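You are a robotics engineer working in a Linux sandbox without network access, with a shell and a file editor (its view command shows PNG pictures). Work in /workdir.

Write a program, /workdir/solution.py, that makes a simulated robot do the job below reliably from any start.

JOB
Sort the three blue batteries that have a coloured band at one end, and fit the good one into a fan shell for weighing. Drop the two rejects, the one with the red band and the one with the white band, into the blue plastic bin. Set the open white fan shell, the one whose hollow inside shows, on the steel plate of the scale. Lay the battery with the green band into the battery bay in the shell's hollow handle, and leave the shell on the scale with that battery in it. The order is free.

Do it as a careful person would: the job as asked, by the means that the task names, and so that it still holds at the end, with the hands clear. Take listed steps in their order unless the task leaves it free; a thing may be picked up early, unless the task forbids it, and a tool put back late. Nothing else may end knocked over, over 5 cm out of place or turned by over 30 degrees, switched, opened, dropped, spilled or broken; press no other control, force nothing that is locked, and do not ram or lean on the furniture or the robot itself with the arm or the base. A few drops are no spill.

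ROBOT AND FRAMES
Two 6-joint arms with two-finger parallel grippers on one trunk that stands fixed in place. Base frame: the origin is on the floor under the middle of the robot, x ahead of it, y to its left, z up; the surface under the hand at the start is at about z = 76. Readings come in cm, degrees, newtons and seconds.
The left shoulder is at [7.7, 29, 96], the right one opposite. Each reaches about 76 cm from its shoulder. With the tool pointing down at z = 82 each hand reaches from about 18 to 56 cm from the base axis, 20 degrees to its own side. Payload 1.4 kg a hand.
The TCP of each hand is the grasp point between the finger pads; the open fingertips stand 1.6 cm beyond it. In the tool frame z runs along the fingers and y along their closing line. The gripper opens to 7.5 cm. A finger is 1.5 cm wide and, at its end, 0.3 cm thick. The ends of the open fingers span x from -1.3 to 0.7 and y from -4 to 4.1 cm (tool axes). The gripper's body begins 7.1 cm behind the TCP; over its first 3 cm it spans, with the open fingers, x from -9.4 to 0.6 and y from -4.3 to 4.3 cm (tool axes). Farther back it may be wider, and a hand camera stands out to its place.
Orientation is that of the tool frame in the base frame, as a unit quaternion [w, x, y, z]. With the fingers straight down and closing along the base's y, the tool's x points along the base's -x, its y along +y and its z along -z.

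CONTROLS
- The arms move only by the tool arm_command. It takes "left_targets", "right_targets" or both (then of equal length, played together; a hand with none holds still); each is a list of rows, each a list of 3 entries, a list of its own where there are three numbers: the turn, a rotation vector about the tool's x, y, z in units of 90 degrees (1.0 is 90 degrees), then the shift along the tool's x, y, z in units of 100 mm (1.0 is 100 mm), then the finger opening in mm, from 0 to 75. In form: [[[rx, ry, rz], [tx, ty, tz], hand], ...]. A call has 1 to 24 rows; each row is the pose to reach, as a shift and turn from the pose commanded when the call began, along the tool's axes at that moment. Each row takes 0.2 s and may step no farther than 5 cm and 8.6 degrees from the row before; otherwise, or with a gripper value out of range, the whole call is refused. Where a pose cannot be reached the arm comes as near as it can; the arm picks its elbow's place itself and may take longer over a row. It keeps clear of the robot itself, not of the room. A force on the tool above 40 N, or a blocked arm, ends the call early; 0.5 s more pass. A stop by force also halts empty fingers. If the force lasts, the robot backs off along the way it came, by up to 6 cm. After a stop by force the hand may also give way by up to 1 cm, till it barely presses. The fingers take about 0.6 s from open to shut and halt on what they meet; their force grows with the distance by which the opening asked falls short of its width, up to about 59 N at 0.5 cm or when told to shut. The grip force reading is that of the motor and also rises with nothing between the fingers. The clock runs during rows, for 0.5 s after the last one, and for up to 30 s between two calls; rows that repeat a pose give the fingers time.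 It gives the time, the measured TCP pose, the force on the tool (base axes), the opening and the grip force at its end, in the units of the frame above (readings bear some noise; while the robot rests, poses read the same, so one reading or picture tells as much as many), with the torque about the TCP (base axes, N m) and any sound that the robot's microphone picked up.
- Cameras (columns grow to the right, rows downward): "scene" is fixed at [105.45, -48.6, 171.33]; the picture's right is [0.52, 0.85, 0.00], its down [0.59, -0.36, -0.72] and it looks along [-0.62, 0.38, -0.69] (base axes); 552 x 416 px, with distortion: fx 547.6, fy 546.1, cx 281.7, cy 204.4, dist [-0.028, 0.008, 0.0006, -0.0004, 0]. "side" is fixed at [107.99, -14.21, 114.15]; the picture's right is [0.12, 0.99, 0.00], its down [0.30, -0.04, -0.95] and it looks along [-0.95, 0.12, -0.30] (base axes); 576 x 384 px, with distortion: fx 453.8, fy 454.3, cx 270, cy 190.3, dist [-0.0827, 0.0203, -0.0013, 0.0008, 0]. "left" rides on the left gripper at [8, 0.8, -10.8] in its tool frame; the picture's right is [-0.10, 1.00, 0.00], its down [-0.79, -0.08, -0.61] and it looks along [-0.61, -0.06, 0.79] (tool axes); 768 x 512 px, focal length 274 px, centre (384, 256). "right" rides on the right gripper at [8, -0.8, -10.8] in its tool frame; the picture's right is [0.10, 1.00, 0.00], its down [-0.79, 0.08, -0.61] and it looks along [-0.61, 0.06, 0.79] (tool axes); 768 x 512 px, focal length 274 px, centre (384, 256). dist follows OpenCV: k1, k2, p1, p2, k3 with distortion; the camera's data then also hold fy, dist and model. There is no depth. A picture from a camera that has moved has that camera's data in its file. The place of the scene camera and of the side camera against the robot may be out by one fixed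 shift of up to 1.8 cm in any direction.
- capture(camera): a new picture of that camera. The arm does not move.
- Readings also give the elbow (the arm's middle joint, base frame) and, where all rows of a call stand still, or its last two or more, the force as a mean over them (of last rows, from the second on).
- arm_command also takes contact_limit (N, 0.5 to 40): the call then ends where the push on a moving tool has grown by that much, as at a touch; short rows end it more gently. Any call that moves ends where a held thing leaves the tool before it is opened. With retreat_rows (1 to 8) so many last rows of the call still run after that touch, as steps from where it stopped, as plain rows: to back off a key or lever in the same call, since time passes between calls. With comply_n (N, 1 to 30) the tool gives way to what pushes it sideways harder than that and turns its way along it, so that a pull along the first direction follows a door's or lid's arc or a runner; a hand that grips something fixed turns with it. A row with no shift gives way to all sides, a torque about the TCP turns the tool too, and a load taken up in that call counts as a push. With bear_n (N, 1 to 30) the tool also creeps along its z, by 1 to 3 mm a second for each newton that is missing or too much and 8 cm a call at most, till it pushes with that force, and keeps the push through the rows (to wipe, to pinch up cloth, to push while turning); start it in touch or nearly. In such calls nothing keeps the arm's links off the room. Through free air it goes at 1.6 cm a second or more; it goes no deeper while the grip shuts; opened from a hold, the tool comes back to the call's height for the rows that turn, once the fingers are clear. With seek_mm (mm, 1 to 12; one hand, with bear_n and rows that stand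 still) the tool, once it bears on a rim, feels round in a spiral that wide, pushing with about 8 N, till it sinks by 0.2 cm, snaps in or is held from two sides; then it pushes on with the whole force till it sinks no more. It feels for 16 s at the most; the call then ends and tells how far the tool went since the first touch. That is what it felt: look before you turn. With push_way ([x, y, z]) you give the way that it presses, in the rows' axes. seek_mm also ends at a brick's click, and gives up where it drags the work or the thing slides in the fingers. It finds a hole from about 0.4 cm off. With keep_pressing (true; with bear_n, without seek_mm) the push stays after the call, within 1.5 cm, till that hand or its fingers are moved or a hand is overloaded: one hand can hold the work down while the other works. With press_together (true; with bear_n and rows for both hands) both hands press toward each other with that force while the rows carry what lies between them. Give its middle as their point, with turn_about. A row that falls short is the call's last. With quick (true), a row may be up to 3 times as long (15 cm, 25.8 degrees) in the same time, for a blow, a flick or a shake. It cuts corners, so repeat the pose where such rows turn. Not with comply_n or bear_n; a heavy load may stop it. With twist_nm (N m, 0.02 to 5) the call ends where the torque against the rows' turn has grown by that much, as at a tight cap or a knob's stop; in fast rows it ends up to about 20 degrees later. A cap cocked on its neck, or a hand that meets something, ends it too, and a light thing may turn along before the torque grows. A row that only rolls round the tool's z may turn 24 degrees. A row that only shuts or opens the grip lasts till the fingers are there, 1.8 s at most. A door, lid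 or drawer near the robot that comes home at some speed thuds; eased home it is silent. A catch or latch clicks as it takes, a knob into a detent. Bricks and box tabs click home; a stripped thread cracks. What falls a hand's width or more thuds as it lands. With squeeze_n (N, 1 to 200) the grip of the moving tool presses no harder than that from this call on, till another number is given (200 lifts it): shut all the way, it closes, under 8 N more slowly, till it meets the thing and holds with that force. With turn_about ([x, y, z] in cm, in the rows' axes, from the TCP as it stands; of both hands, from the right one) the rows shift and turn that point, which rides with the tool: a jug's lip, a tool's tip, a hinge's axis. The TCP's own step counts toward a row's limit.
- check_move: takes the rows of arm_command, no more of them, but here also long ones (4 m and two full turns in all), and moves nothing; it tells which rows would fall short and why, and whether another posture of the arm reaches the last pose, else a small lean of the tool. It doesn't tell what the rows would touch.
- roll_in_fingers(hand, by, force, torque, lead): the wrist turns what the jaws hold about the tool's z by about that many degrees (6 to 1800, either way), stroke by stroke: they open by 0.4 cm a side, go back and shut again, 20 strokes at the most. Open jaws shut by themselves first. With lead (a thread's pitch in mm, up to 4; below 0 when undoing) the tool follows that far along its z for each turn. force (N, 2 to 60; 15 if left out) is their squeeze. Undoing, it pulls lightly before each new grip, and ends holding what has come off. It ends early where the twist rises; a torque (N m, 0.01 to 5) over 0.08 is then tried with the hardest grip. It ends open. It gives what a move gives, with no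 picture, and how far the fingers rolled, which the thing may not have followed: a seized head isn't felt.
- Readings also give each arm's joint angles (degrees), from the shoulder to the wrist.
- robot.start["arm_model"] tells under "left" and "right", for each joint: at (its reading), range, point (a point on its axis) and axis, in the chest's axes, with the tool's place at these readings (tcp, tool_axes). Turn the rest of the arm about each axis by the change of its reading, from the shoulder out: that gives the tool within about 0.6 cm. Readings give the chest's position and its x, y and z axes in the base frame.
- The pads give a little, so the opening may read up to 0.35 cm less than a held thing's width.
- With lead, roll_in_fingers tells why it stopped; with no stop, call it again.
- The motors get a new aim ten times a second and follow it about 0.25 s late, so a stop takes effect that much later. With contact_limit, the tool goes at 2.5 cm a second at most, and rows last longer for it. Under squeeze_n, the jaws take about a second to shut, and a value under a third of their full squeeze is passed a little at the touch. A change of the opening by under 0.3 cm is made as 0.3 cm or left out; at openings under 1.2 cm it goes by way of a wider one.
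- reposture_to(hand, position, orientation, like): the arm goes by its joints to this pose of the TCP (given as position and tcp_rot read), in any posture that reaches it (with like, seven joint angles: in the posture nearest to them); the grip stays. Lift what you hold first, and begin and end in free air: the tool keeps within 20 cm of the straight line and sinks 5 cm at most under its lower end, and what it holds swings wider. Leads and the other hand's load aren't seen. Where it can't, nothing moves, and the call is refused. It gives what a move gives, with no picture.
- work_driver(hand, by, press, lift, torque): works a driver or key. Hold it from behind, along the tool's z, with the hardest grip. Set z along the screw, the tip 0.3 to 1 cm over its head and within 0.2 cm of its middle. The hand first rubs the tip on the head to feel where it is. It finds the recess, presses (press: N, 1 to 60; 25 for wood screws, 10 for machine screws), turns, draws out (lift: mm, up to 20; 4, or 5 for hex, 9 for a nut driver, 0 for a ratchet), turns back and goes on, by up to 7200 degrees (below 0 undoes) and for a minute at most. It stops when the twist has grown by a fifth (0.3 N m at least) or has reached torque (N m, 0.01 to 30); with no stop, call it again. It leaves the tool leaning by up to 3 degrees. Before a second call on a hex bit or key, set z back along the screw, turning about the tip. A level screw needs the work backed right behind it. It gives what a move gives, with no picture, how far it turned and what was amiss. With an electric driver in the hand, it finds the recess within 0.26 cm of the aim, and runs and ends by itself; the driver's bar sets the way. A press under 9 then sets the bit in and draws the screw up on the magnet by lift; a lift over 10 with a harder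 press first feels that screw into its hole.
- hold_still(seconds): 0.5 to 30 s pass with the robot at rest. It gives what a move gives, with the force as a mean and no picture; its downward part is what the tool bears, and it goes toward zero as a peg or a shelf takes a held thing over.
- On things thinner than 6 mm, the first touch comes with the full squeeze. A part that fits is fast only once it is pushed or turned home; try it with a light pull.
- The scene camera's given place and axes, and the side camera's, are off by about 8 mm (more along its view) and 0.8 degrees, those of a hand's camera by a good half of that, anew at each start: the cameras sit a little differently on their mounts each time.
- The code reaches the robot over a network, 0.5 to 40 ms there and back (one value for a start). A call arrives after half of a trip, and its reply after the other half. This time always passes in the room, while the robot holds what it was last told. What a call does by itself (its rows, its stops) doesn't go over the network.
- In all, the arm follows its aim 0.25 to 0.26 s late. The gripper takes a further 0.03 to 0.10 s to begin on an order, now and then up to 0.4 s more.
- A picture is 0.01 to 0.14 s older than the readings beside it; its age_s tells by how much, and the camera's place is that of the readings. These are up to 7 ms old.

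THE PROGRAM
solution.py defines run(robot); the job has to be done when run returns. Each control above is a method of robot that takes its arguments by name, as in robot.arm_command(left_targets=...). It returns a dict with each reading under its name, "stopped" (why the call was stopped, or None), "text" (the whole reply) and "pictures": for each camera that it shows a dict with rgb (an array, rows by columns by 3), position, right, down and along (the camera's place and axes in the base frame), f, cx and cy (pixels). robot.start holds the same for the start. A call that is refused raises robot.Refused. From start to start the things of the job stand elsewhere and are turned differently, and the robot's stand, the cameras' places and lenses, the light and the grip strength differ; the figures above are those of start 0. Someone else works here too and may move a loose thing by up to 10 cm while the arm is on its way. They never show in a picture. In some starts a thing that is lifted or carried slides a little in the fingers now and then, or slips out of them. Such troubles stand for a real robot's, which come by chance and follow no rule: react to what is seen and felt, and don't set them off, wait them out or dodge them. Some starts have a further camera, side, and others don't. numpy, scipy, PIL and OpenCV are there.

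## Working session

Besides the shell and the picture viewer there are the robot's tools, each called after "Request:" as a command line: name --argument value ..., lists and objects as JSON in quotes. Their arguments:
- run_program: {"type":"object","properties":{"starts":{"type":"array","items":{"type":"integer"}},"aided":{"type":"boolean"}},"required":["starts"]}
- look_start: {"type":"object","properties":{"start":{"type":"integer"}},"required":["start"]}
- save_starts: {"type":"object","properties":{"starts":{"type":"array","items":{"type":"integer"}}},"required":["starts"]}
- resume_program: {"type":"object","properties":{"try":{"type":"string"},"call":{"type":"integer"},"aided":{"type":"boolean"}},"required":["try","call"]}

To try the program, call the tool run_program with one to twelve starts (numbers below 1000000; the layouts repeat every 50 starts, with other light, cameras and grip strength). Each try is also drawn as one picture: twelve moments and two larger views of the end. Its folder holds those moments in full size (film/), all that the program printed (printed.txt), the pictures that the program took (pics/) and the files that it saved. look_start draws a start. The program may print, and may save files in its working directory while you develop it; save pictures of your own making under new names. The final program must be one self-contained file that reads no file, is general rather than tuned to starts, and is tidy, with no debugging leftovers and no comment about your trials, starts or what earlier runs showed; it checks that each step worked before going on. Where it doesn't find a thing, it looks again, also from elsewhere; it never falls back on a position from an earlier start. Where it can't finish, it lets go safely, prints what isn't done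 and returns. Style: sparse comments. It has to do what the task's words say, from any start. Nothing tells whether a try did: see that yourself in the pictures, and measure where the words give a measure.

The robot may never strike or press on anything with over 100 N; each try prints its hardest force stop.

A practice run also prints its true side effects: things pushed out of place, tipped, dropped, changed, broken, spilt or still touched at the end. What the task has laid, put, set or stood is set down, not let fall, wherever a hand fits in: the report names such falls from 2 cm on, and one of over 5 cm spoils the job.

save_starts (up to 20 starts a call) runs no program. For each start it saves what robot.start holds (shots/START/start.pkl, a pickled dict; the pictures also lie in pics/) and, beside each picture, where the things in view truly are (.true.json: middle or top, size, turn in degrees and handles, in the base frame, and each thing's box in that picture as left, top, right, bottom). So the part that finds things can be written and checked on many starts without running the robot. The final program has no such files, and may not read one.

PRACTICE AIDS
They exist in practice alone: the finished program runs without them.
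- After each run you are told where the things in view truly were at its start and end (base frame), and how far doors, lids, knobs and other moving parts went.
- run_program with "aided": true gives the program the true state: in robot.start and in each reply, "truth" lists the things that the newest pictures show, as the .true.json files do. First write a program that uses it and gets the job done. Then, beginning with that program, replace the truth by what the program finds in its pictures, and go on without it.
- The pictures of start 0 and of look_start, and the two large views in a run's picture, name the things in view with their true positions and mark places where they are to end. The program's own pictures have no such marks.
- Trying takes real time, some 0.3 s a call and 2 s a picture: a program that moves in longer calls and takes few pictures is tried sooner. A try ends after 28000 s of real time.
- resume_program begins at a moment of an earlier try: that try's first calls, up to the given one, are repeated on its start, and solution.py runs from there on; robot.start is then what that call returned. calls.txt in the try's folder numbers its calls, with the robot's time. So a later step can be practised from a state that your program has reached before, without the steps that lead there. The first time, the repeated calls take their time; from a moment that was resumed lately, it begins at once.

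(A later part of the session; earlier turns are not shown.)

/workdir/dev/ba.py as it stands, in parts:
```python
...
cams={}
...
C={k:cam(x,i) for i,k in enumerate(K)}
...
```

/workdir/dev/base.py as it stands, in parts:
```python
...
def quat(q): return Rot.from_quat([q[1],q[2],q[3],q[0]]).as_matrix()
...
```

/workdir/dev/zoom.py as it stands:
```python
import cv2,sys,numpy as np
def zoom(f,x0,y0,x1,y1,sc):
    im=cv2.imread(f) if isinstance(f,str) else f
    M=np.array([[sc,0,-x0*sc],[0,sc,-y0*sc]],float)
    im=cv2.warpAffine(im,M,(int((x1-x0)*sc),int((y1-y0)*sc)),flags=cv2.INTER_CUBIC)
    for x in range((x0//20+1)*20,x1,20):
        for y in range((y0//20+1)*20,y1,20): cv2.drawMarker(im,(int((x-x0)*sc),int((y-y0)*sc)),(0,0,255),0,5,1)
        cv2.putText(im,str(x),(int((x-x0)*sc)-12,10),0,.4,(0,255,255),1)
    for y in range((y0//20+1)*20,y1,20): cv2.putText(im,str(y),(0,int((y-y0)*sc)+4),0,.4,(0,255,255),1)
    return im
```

View /workdir/dev/a.png

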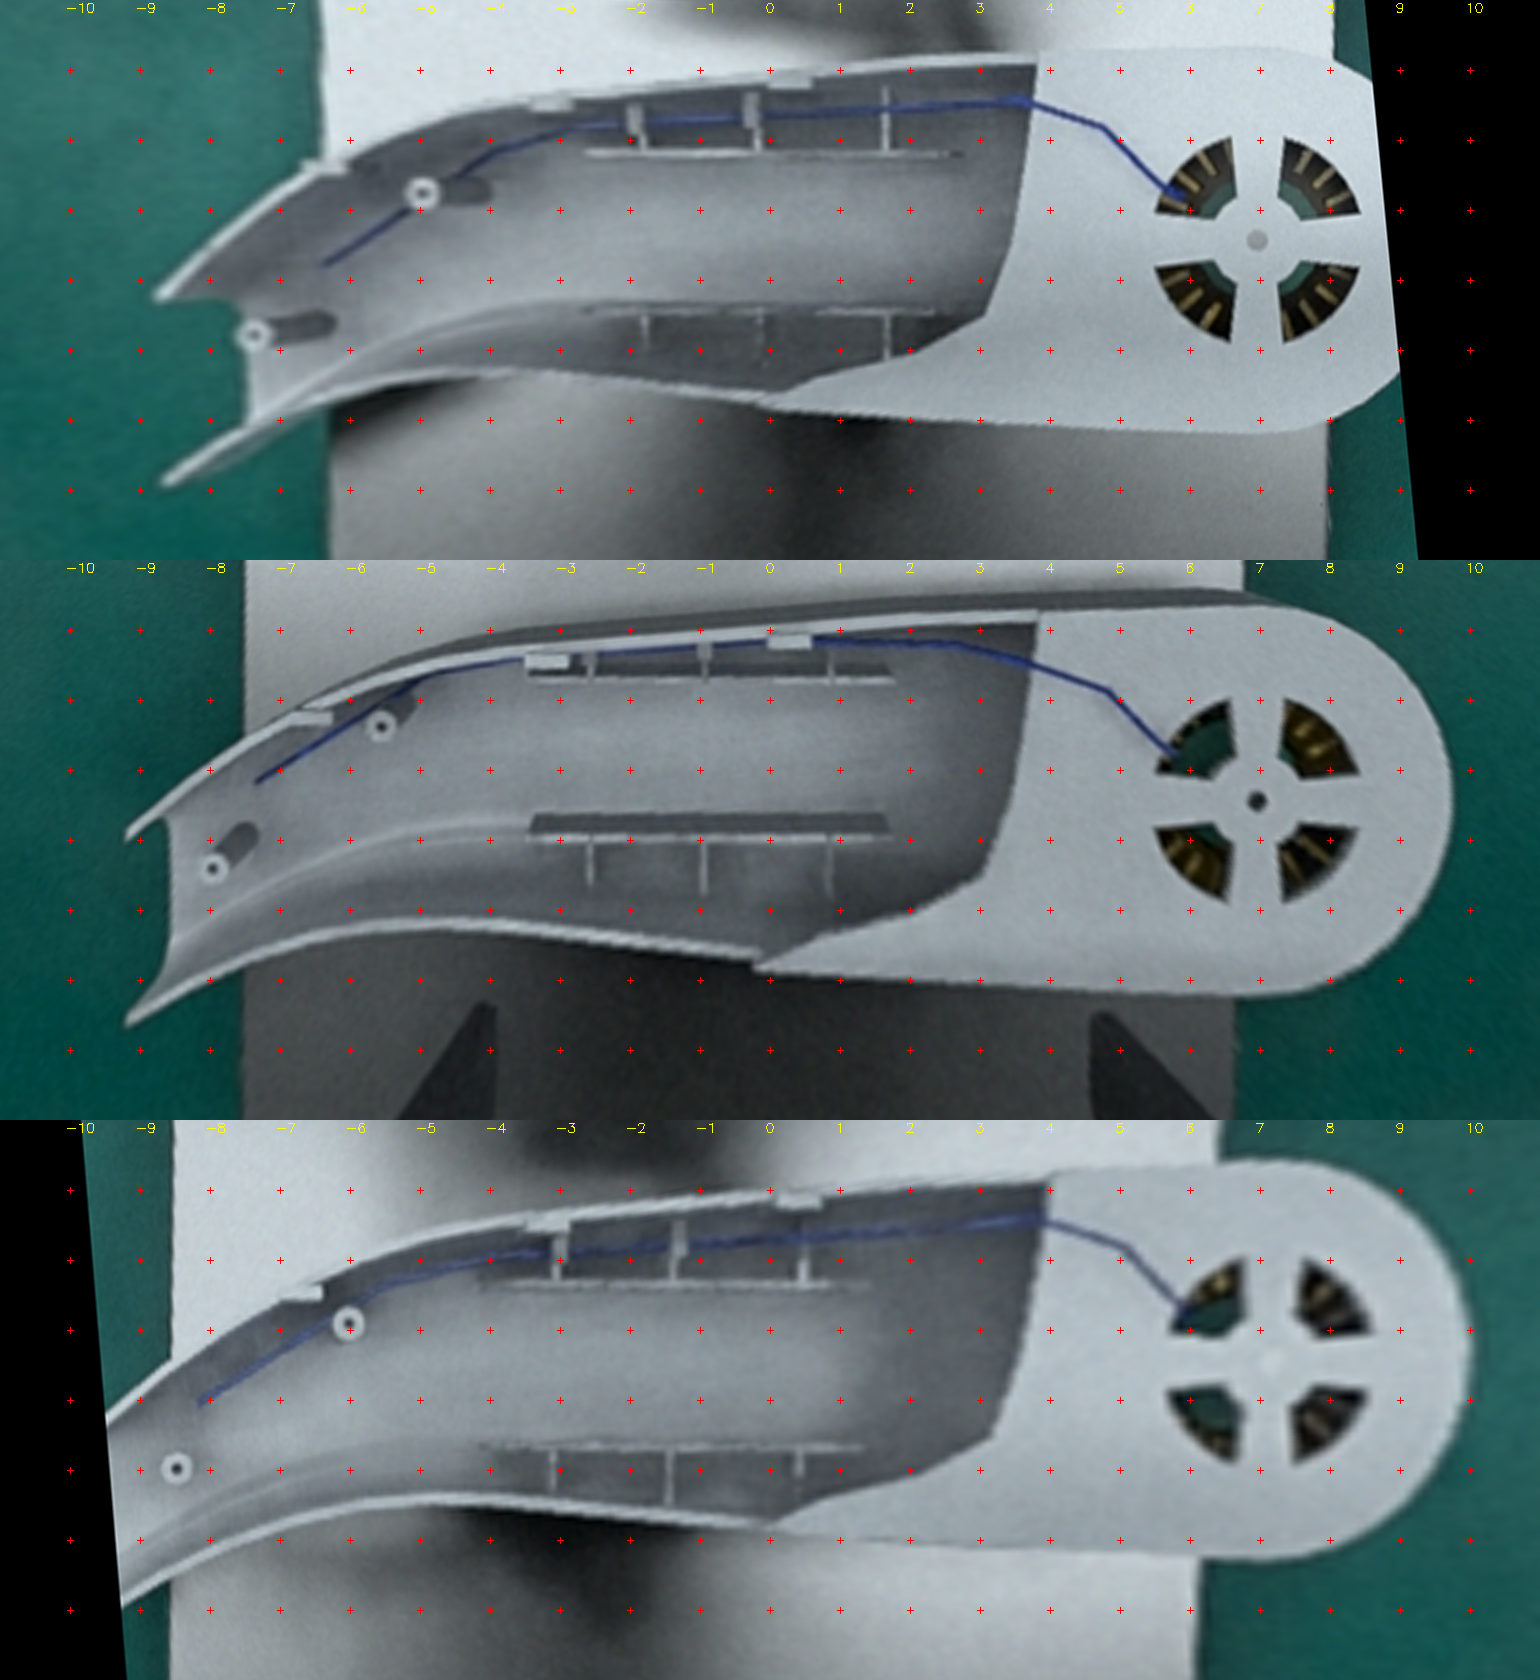

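```bash
cd /workdir
cat > dev/col.py <<'E'
import pickle,json,cv2,numpy as np
rows=[]
canvas=np.zeros((900,1500,3),np.uint8)
tiles=[]
for s in range(40):
    st=pickle.load(open(f'shots/{s}/start.pkl','rb'))
    for cam in('scene','side','left','right'):
        rgb=st['pictures'][cam]['rgb']; th={t['name']:t for t in json.load(open(f'shots/{s}/pics/000_{cam}.true.json'))['things']}
        hsv=cv2.cvtColor(cv2.GaussianBlur(rgb,(0,0),.8).astype('f')/255,cv2.COLOR_RGB2HSV)
        def sel(n,lo,hi,smin=.4,pad=0):
            if n not in th or 'box' not in th[n]: return [np.nan]*5
            a,b,c,d=th[n]['box']; h=hsv[max(b-pad,0):d+pad,max(a-pad,0):c+pad].reshape(-1,3); h=h[(h[:,0]>lo)&(h[:,0]<hi)&(h[:,1]>smin)&(h[:,2]>.15)]
            if len(h)<12: return [np.nan]*5
            return list(np.percentile(h[:,0],[15,50,85]))+list(np.median(h[:,1:],0))
        rows.append([s,cam in('left','right')]+sel('parts bin',140,190,pad=25)+sel('red-ringed battery',192,250)+sel('parts bin',205,260)+sel('green-ringed battery',90,150))
        if cam in('right','scene'):
            t=[]
            for n in('red','white','green'):
                a,b,c,d=th.get(n+'-ringed battery',{}).get('box',[0,0,9,9]); r=max(c-a,d-b)*.6+2
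                M=np.array([[30/r,0,30-(a+c)/2*30/r],[0,30/r,30-(b+d)/2*30/r]]); t.append(cv2.warpAffine(rgb,M,(60,60)))
            tiles.append(np.hstack(t))
r=np.array(rows,float); np.set_printoptions(suppress=True,precision=2,linewidth=150)
for hand in(0,1):
    print('hand',hand)
    for i,n in enumerate(('mat','bat','bin','green')):
        x=r[r[:,1]==hand][:,2+5*i:7+5*i]; print(n,*[np.nanpercentile(x,q,axis=0) for q in(1,50,99)])
cv2.imwrite('dev/a.png',np.vstack([np.hstack(tiles[i:i+8]) for i in range(0,80,8)])[...,::-1])
E
python3 dev/col.py
```

```text
hand 0
mat [147.82 162.89 166.16   0.49   0.35] [169.1  171.43 174.42   0.61   0.47] [177.55 178.4  181.15   0.73   0.64]
bat [195.07 199.08 203.57   0.62   0.52] [199.12 206.19 208.     0.8    0.71] [205.12 211.82 223.3    0.88   0.92]
bin [215.26 218.91 222.35   0.72   0.48] [218.07 222.65 226.3    0.94   0.69] [222.07 225.8  230.23   0.98   0.94]
green [127.17 136.92 143.74   0.6    0.46] [138.32 142.56 147.46   0.67   0.69] [143.73 146.48 148.93   0.77   0.92]
hand 1
mat [146.38 164.96 167.7    0.6    0.3 ] [163.54 172.26 174.05   0.7    0.44] [176.75 178.67 180.19   0.77   0.62]
bat [194.23 199.06 203.24   0.63   0.41] [201.17 206.15 209.31   0.84   0.81] [205.01 208.87 214.25   0.92   0.94]
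bin [212.37 217.73 221.36   0.85   0.48] [217.53 223.05 225.16   0.92   0.73] [221.75 225.29 227.68   0.97   0.97]
green [122.95 133.47 143.29   0.58   0.41] [133.69 138.94 146.06   0.7    0.68] [144.27 146.86 149.04   0.76   0.94]
```

View /workdir/dev/a.png

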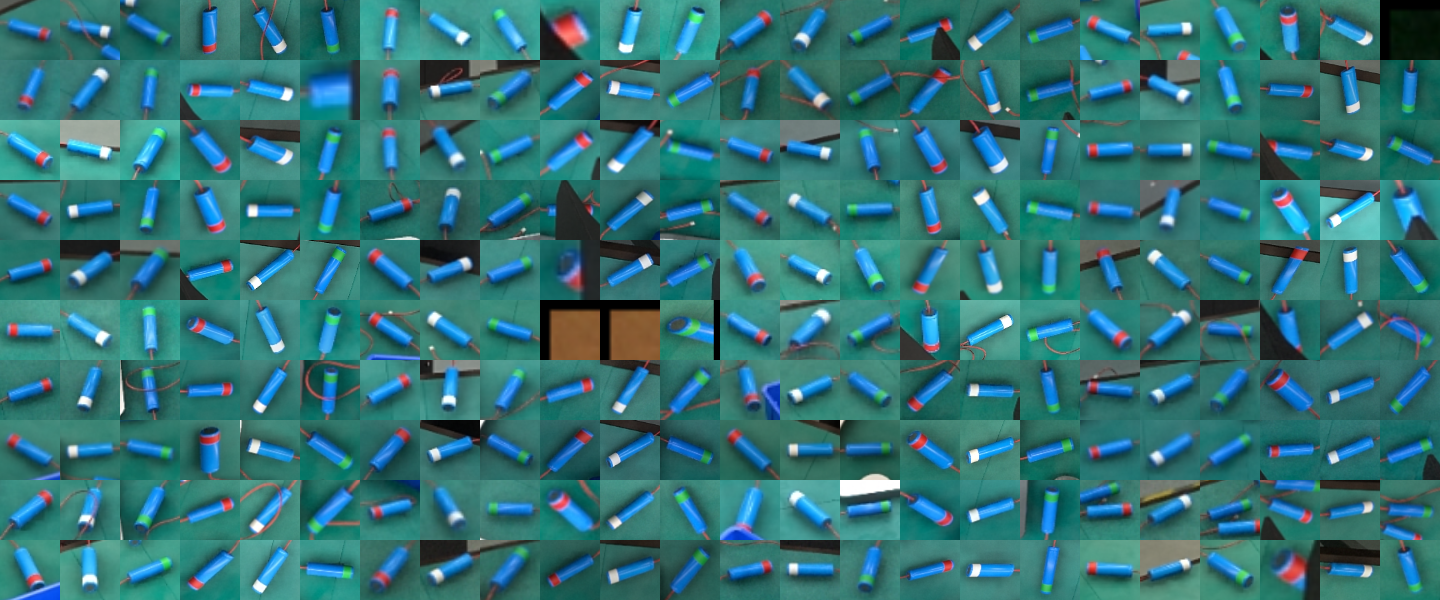

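```bash
cd /workdir; python3 -c "
import sys; sys.path.insert(0,'dev')
from zoom import *
P='runs/004_start27/pics/'
g=lambda f:(255*(cv2.imread(f)/255.)**.55).astype('uint8')
a=np.hstack([zoom(g(P+'060_right.png'),160,200,620,420,1.7),zoom(g(P+'078_right.png'),160,200,620,420,1.7)])
b=np.hstack([zoom(g(P+'078_right.png'),325,160,455,310,4),zoom(g(P+'081_right.png'),325,160,455,310,4),zoom(g(P+'101_right.png'),325,160,456,310,4)])
cv2.imwrite('dev/a.png',np.vstack([a,b]))
import pickle
for e in pickle.load(open('runs/004_start27/log.pkl','rb'))[-7:]:
    if e['kind']=='move': print(e['o']['right_finger_gap'],e['o']['right_finger_force'],e['o']['right_position'])
"
```

```text
2.37 0.1 [38.03, -27.62, 80.14]
2.39 0.0 [37.33, -27.71, 86.25]
```

View /workdir/dev/a.png

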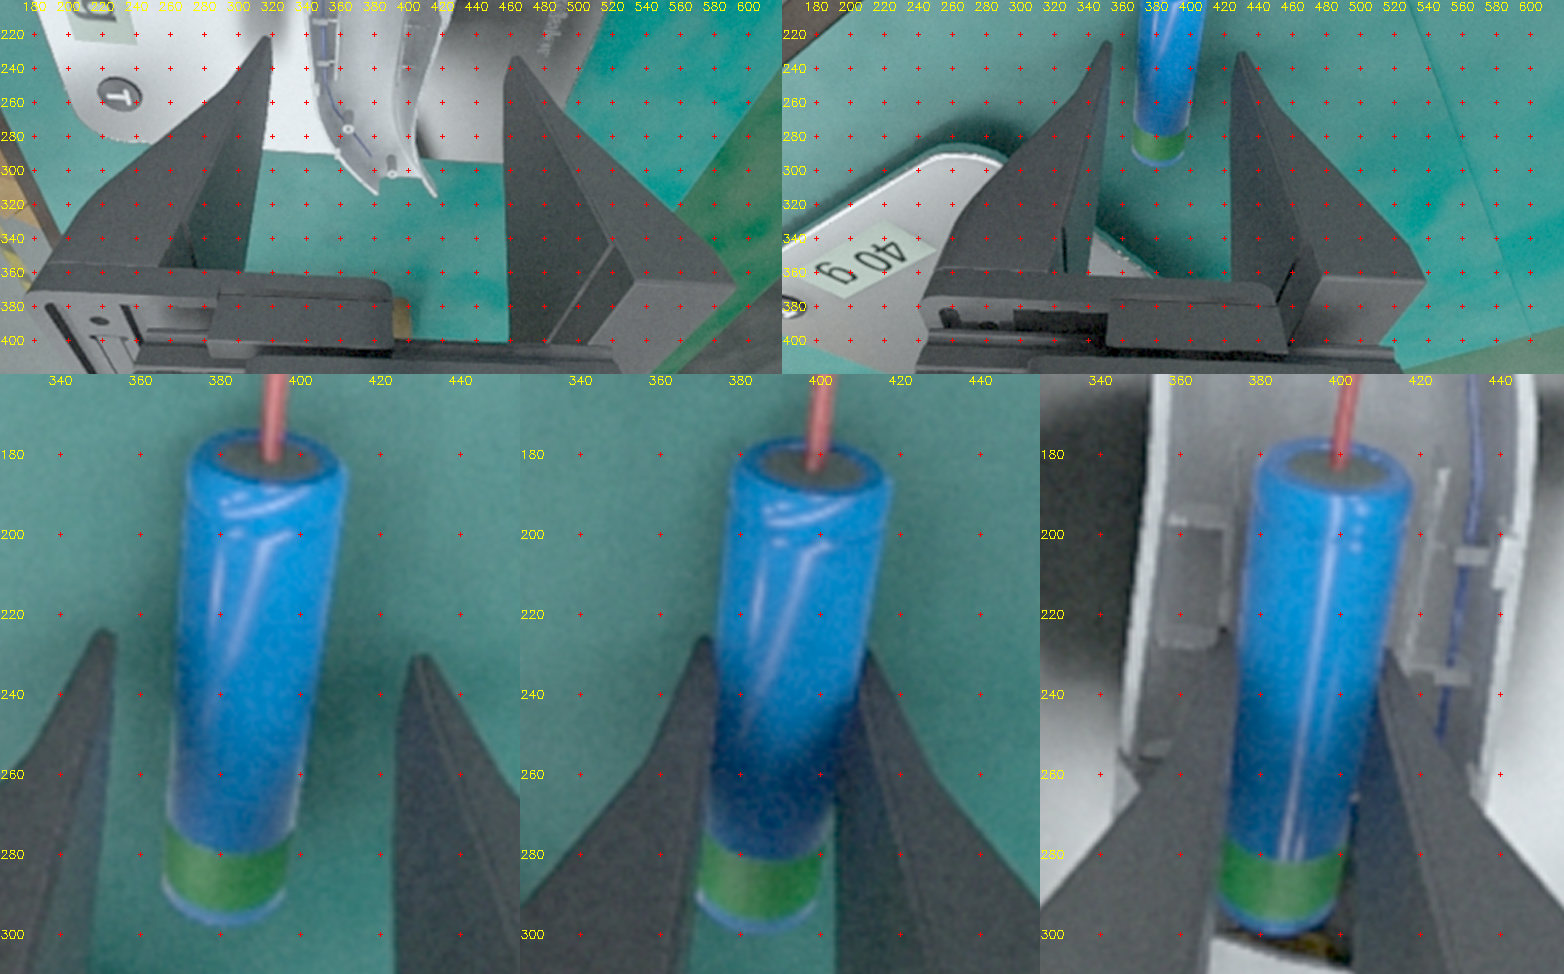

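```bash
cd /workdir; python3 -c "
import sys; sys.path.insert(0,'dev')
from zoom import *
P='runs/004_start27/pics/'
g=lambda f:(255*(cv2.imread(f)/255.)**.6).astype('uint8')
b=np.hstack([zoom(g(P+k+'_right.png'),325,160,455,320,4) for k in('101','104','106')])
cv2.imwrite('dev/a.png',b)
"; ls runs/004_start27/film
```

```text
00_0s.png
01_13s.png
02_14s.png
03_25s.png
04_34s.png
05_45s.png
06_59s.png
07_72s.png
08_74s.png
09_79s.png
10_85s.png
11_87s.png
```

View /workdir/dev/a.png

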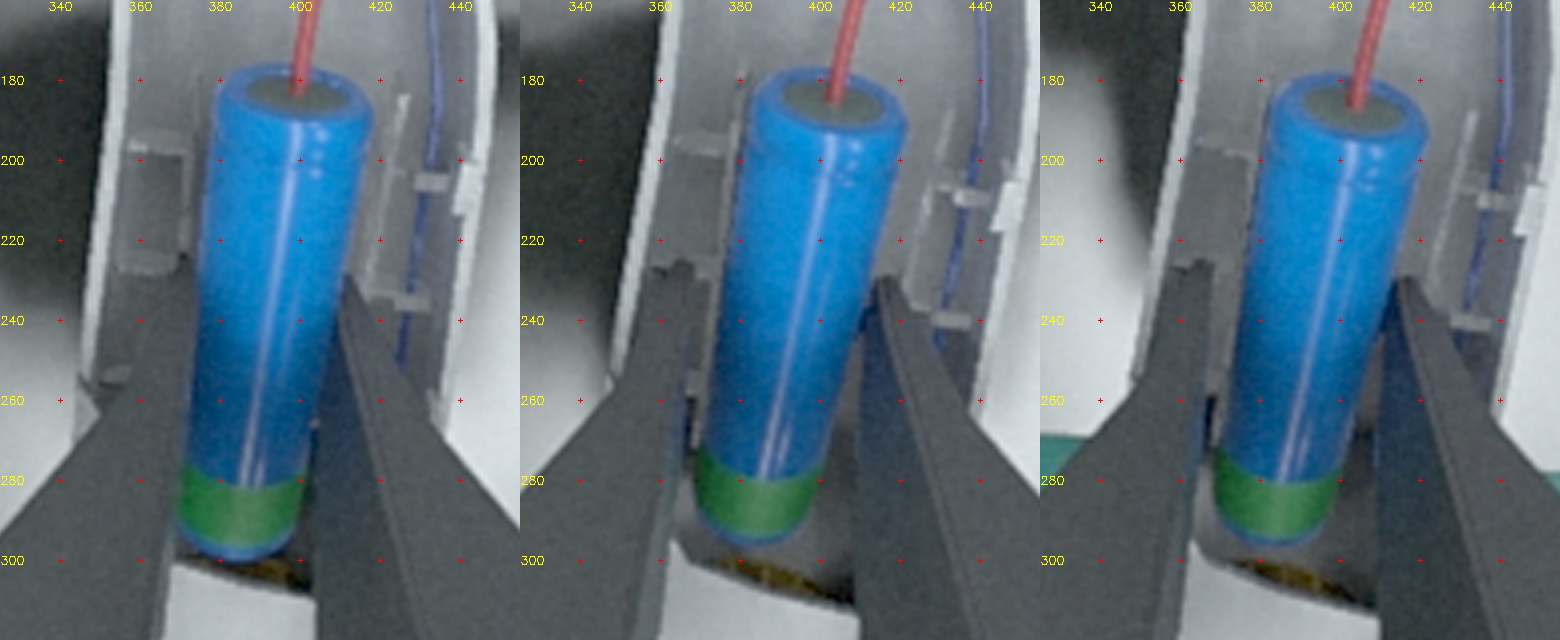

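```bash
cd /workdir
cat > dev/rim.py <<'E'
import sys; sys.path.insert(0,'dev')
from base import *
from scipy.ndimage import map_coordinates,gaussian_filter1d
C=pickle.load(open('dev/cams.pkl','rb'))
I={k:cv2.imread(f'runs/004_start27/pics/{k}_right.png').min(2).astype('f') for k in C}
def smp(k,P):
    c,R=C[k]; q=(P-c)@R
    return map_coordinates(I[k],[255.5+273.5*q[...,1]/q[...,2],383.5+273.5*q[...,0]/q[...,2]],order=3,cval=np.nan)
xs=[-9.4,-8.5,-7.5,-6,-5,-4,-2.5,-1,1.5,3]
for sg,g in((1,[-.1,.6,1.2,2,2.3,2.5,2.65,2.8,3,3.1]),(-1,[-3,-2.4,-1.9,-1.4,-1.3,-1.3,-1.45,-1.65])):
    for x,y0 in zip(xs,g):
        Y,Z=np.meshgrid(np.arange(y0-.5,y0+.5,.01),np.arange(1.5,2.7,.02))
        S=0
        for k in C:
            v=np.mean([smp(k,np.dstack([0*Y+x+dx,Y+dx*np.interp(x,[-9.4,-6,-4,0],[.7,.35,.12,.08] if sg>0 else [.65,.2,0,-.12]),Z])) for dx in(-.15,0,.15)],0)
            S=S+np.nan_to_num(gaussian_filter1d(v,3,axis=1,order=1)*sg)
        i=np.unravel_index(np.argmax(S),S.shape); print('(%.1f, %.2f, %.2f)'%(x,Y[i],Z[i]),end=' ')
    print()
# nominal fingertips
res={'left':[],'right':[]}
for s in range(40):
    st=pickle.load(open(f'shots/{s}/start.pkl','rb'))
    for h in res:
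        p=st['pictures'][h]; g=cv2.GaussianBlur(p['rgb'].max(2).astype('f'),(0,0),.6); out=[]
        for u0,v0 in([(310,222),(458,236)] if h=='right' else [(310,236),(458,222)]):
            w=cv2.resize(g[v0-25:v0+40,u0-30:u0+30],None,fx=4,fy=4)
            fin=np.percentile(w[-20:],25); bg=np.percentile(w[:60],10)
            if bg<fin+35: break
            n,l=cv2.connectedComponents((w<fin+(bg-fin)*.5).astype('uint8')); k=np.bincount(l[-1],minlength=2)[1:].argmax()+1
            vv,uu=np.nonzero(l==k); t=vv<vv.min()+12
            out+=[u0-30+(uu[t].mean()-1.5)/4,v0-25+(vv.min()-1.5)/4]
        if len(out)==4:
            R=quat(st[h+'_tcp_rot']); Rc=np.c_[p['right'],p['down'],p['along']]
            d=[R.T@Rc@[(out[i]-384)/273.5,(out[i+1]-256)/273.5,1] for i in(0,2)]; gap=st[h+'_finger_gap']+.3
            t=np.linalg.lstsq(np.c_[d[1],-d[0]],[0,gap,0],rcond=None)
            res[h].append(np.r_[R.T@(p['position']-st[h+'_position'])+(d[0]*t[0][1]+d[1]*t[0][0])/2,t[1]**.5,R.T@(p['position']-st[h+'_position'])])
for h in res: a=np.array(res[h]); print(h,len(a),a.mean(0).round(2),a.std(0).round(2),np.abs(a-a.mean(0)).max(0).round(2))
E
python3 dev/rim.py
```

```text
(-9.4, -0.17, 1.78) (-8.5, 0.55, 1.86) (-7.5, 1.21, 1.98) (-6.0, 1.96, 2.16) (-5.0, 2.29, 2.28) (-4.0, 2.49, 2.34) (-2.5, 2.64, 2.38) (-1.0, 2.77, 2.40) (1.5, 2.99, 2.52) (3.0, 3.08, 2.54) 
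(-9.4, -2.86, 1.74) (-8.5, -2.35, 1.84) (-7.5, -1.91, 1.90) (-6.0, -1.45, 2.10) (-5.0, -1.32, 2.22) (-4.0, -1.31, 2.26) (-2.5, -1.44, 2.30) (-1.0, -1.59, 2.34) 
left 24 [  0.84   0.13   1.17   0.07   8.     0.79 -10.83] [0.47 0.39 0.73 0.08 0.08 0.07 0.05] [0.95 0.87 1.78 0.28 0.22 0.14 0.22]
right 28 [  0.68  -0.11   1.42   0.05   7.97  -0.78 -10.74] [0.42 0.32 0.49 0.03 0.04 0.04 0.02] [1.13 0.63 1.79 0.07 0.08 0.08 0.04]
```

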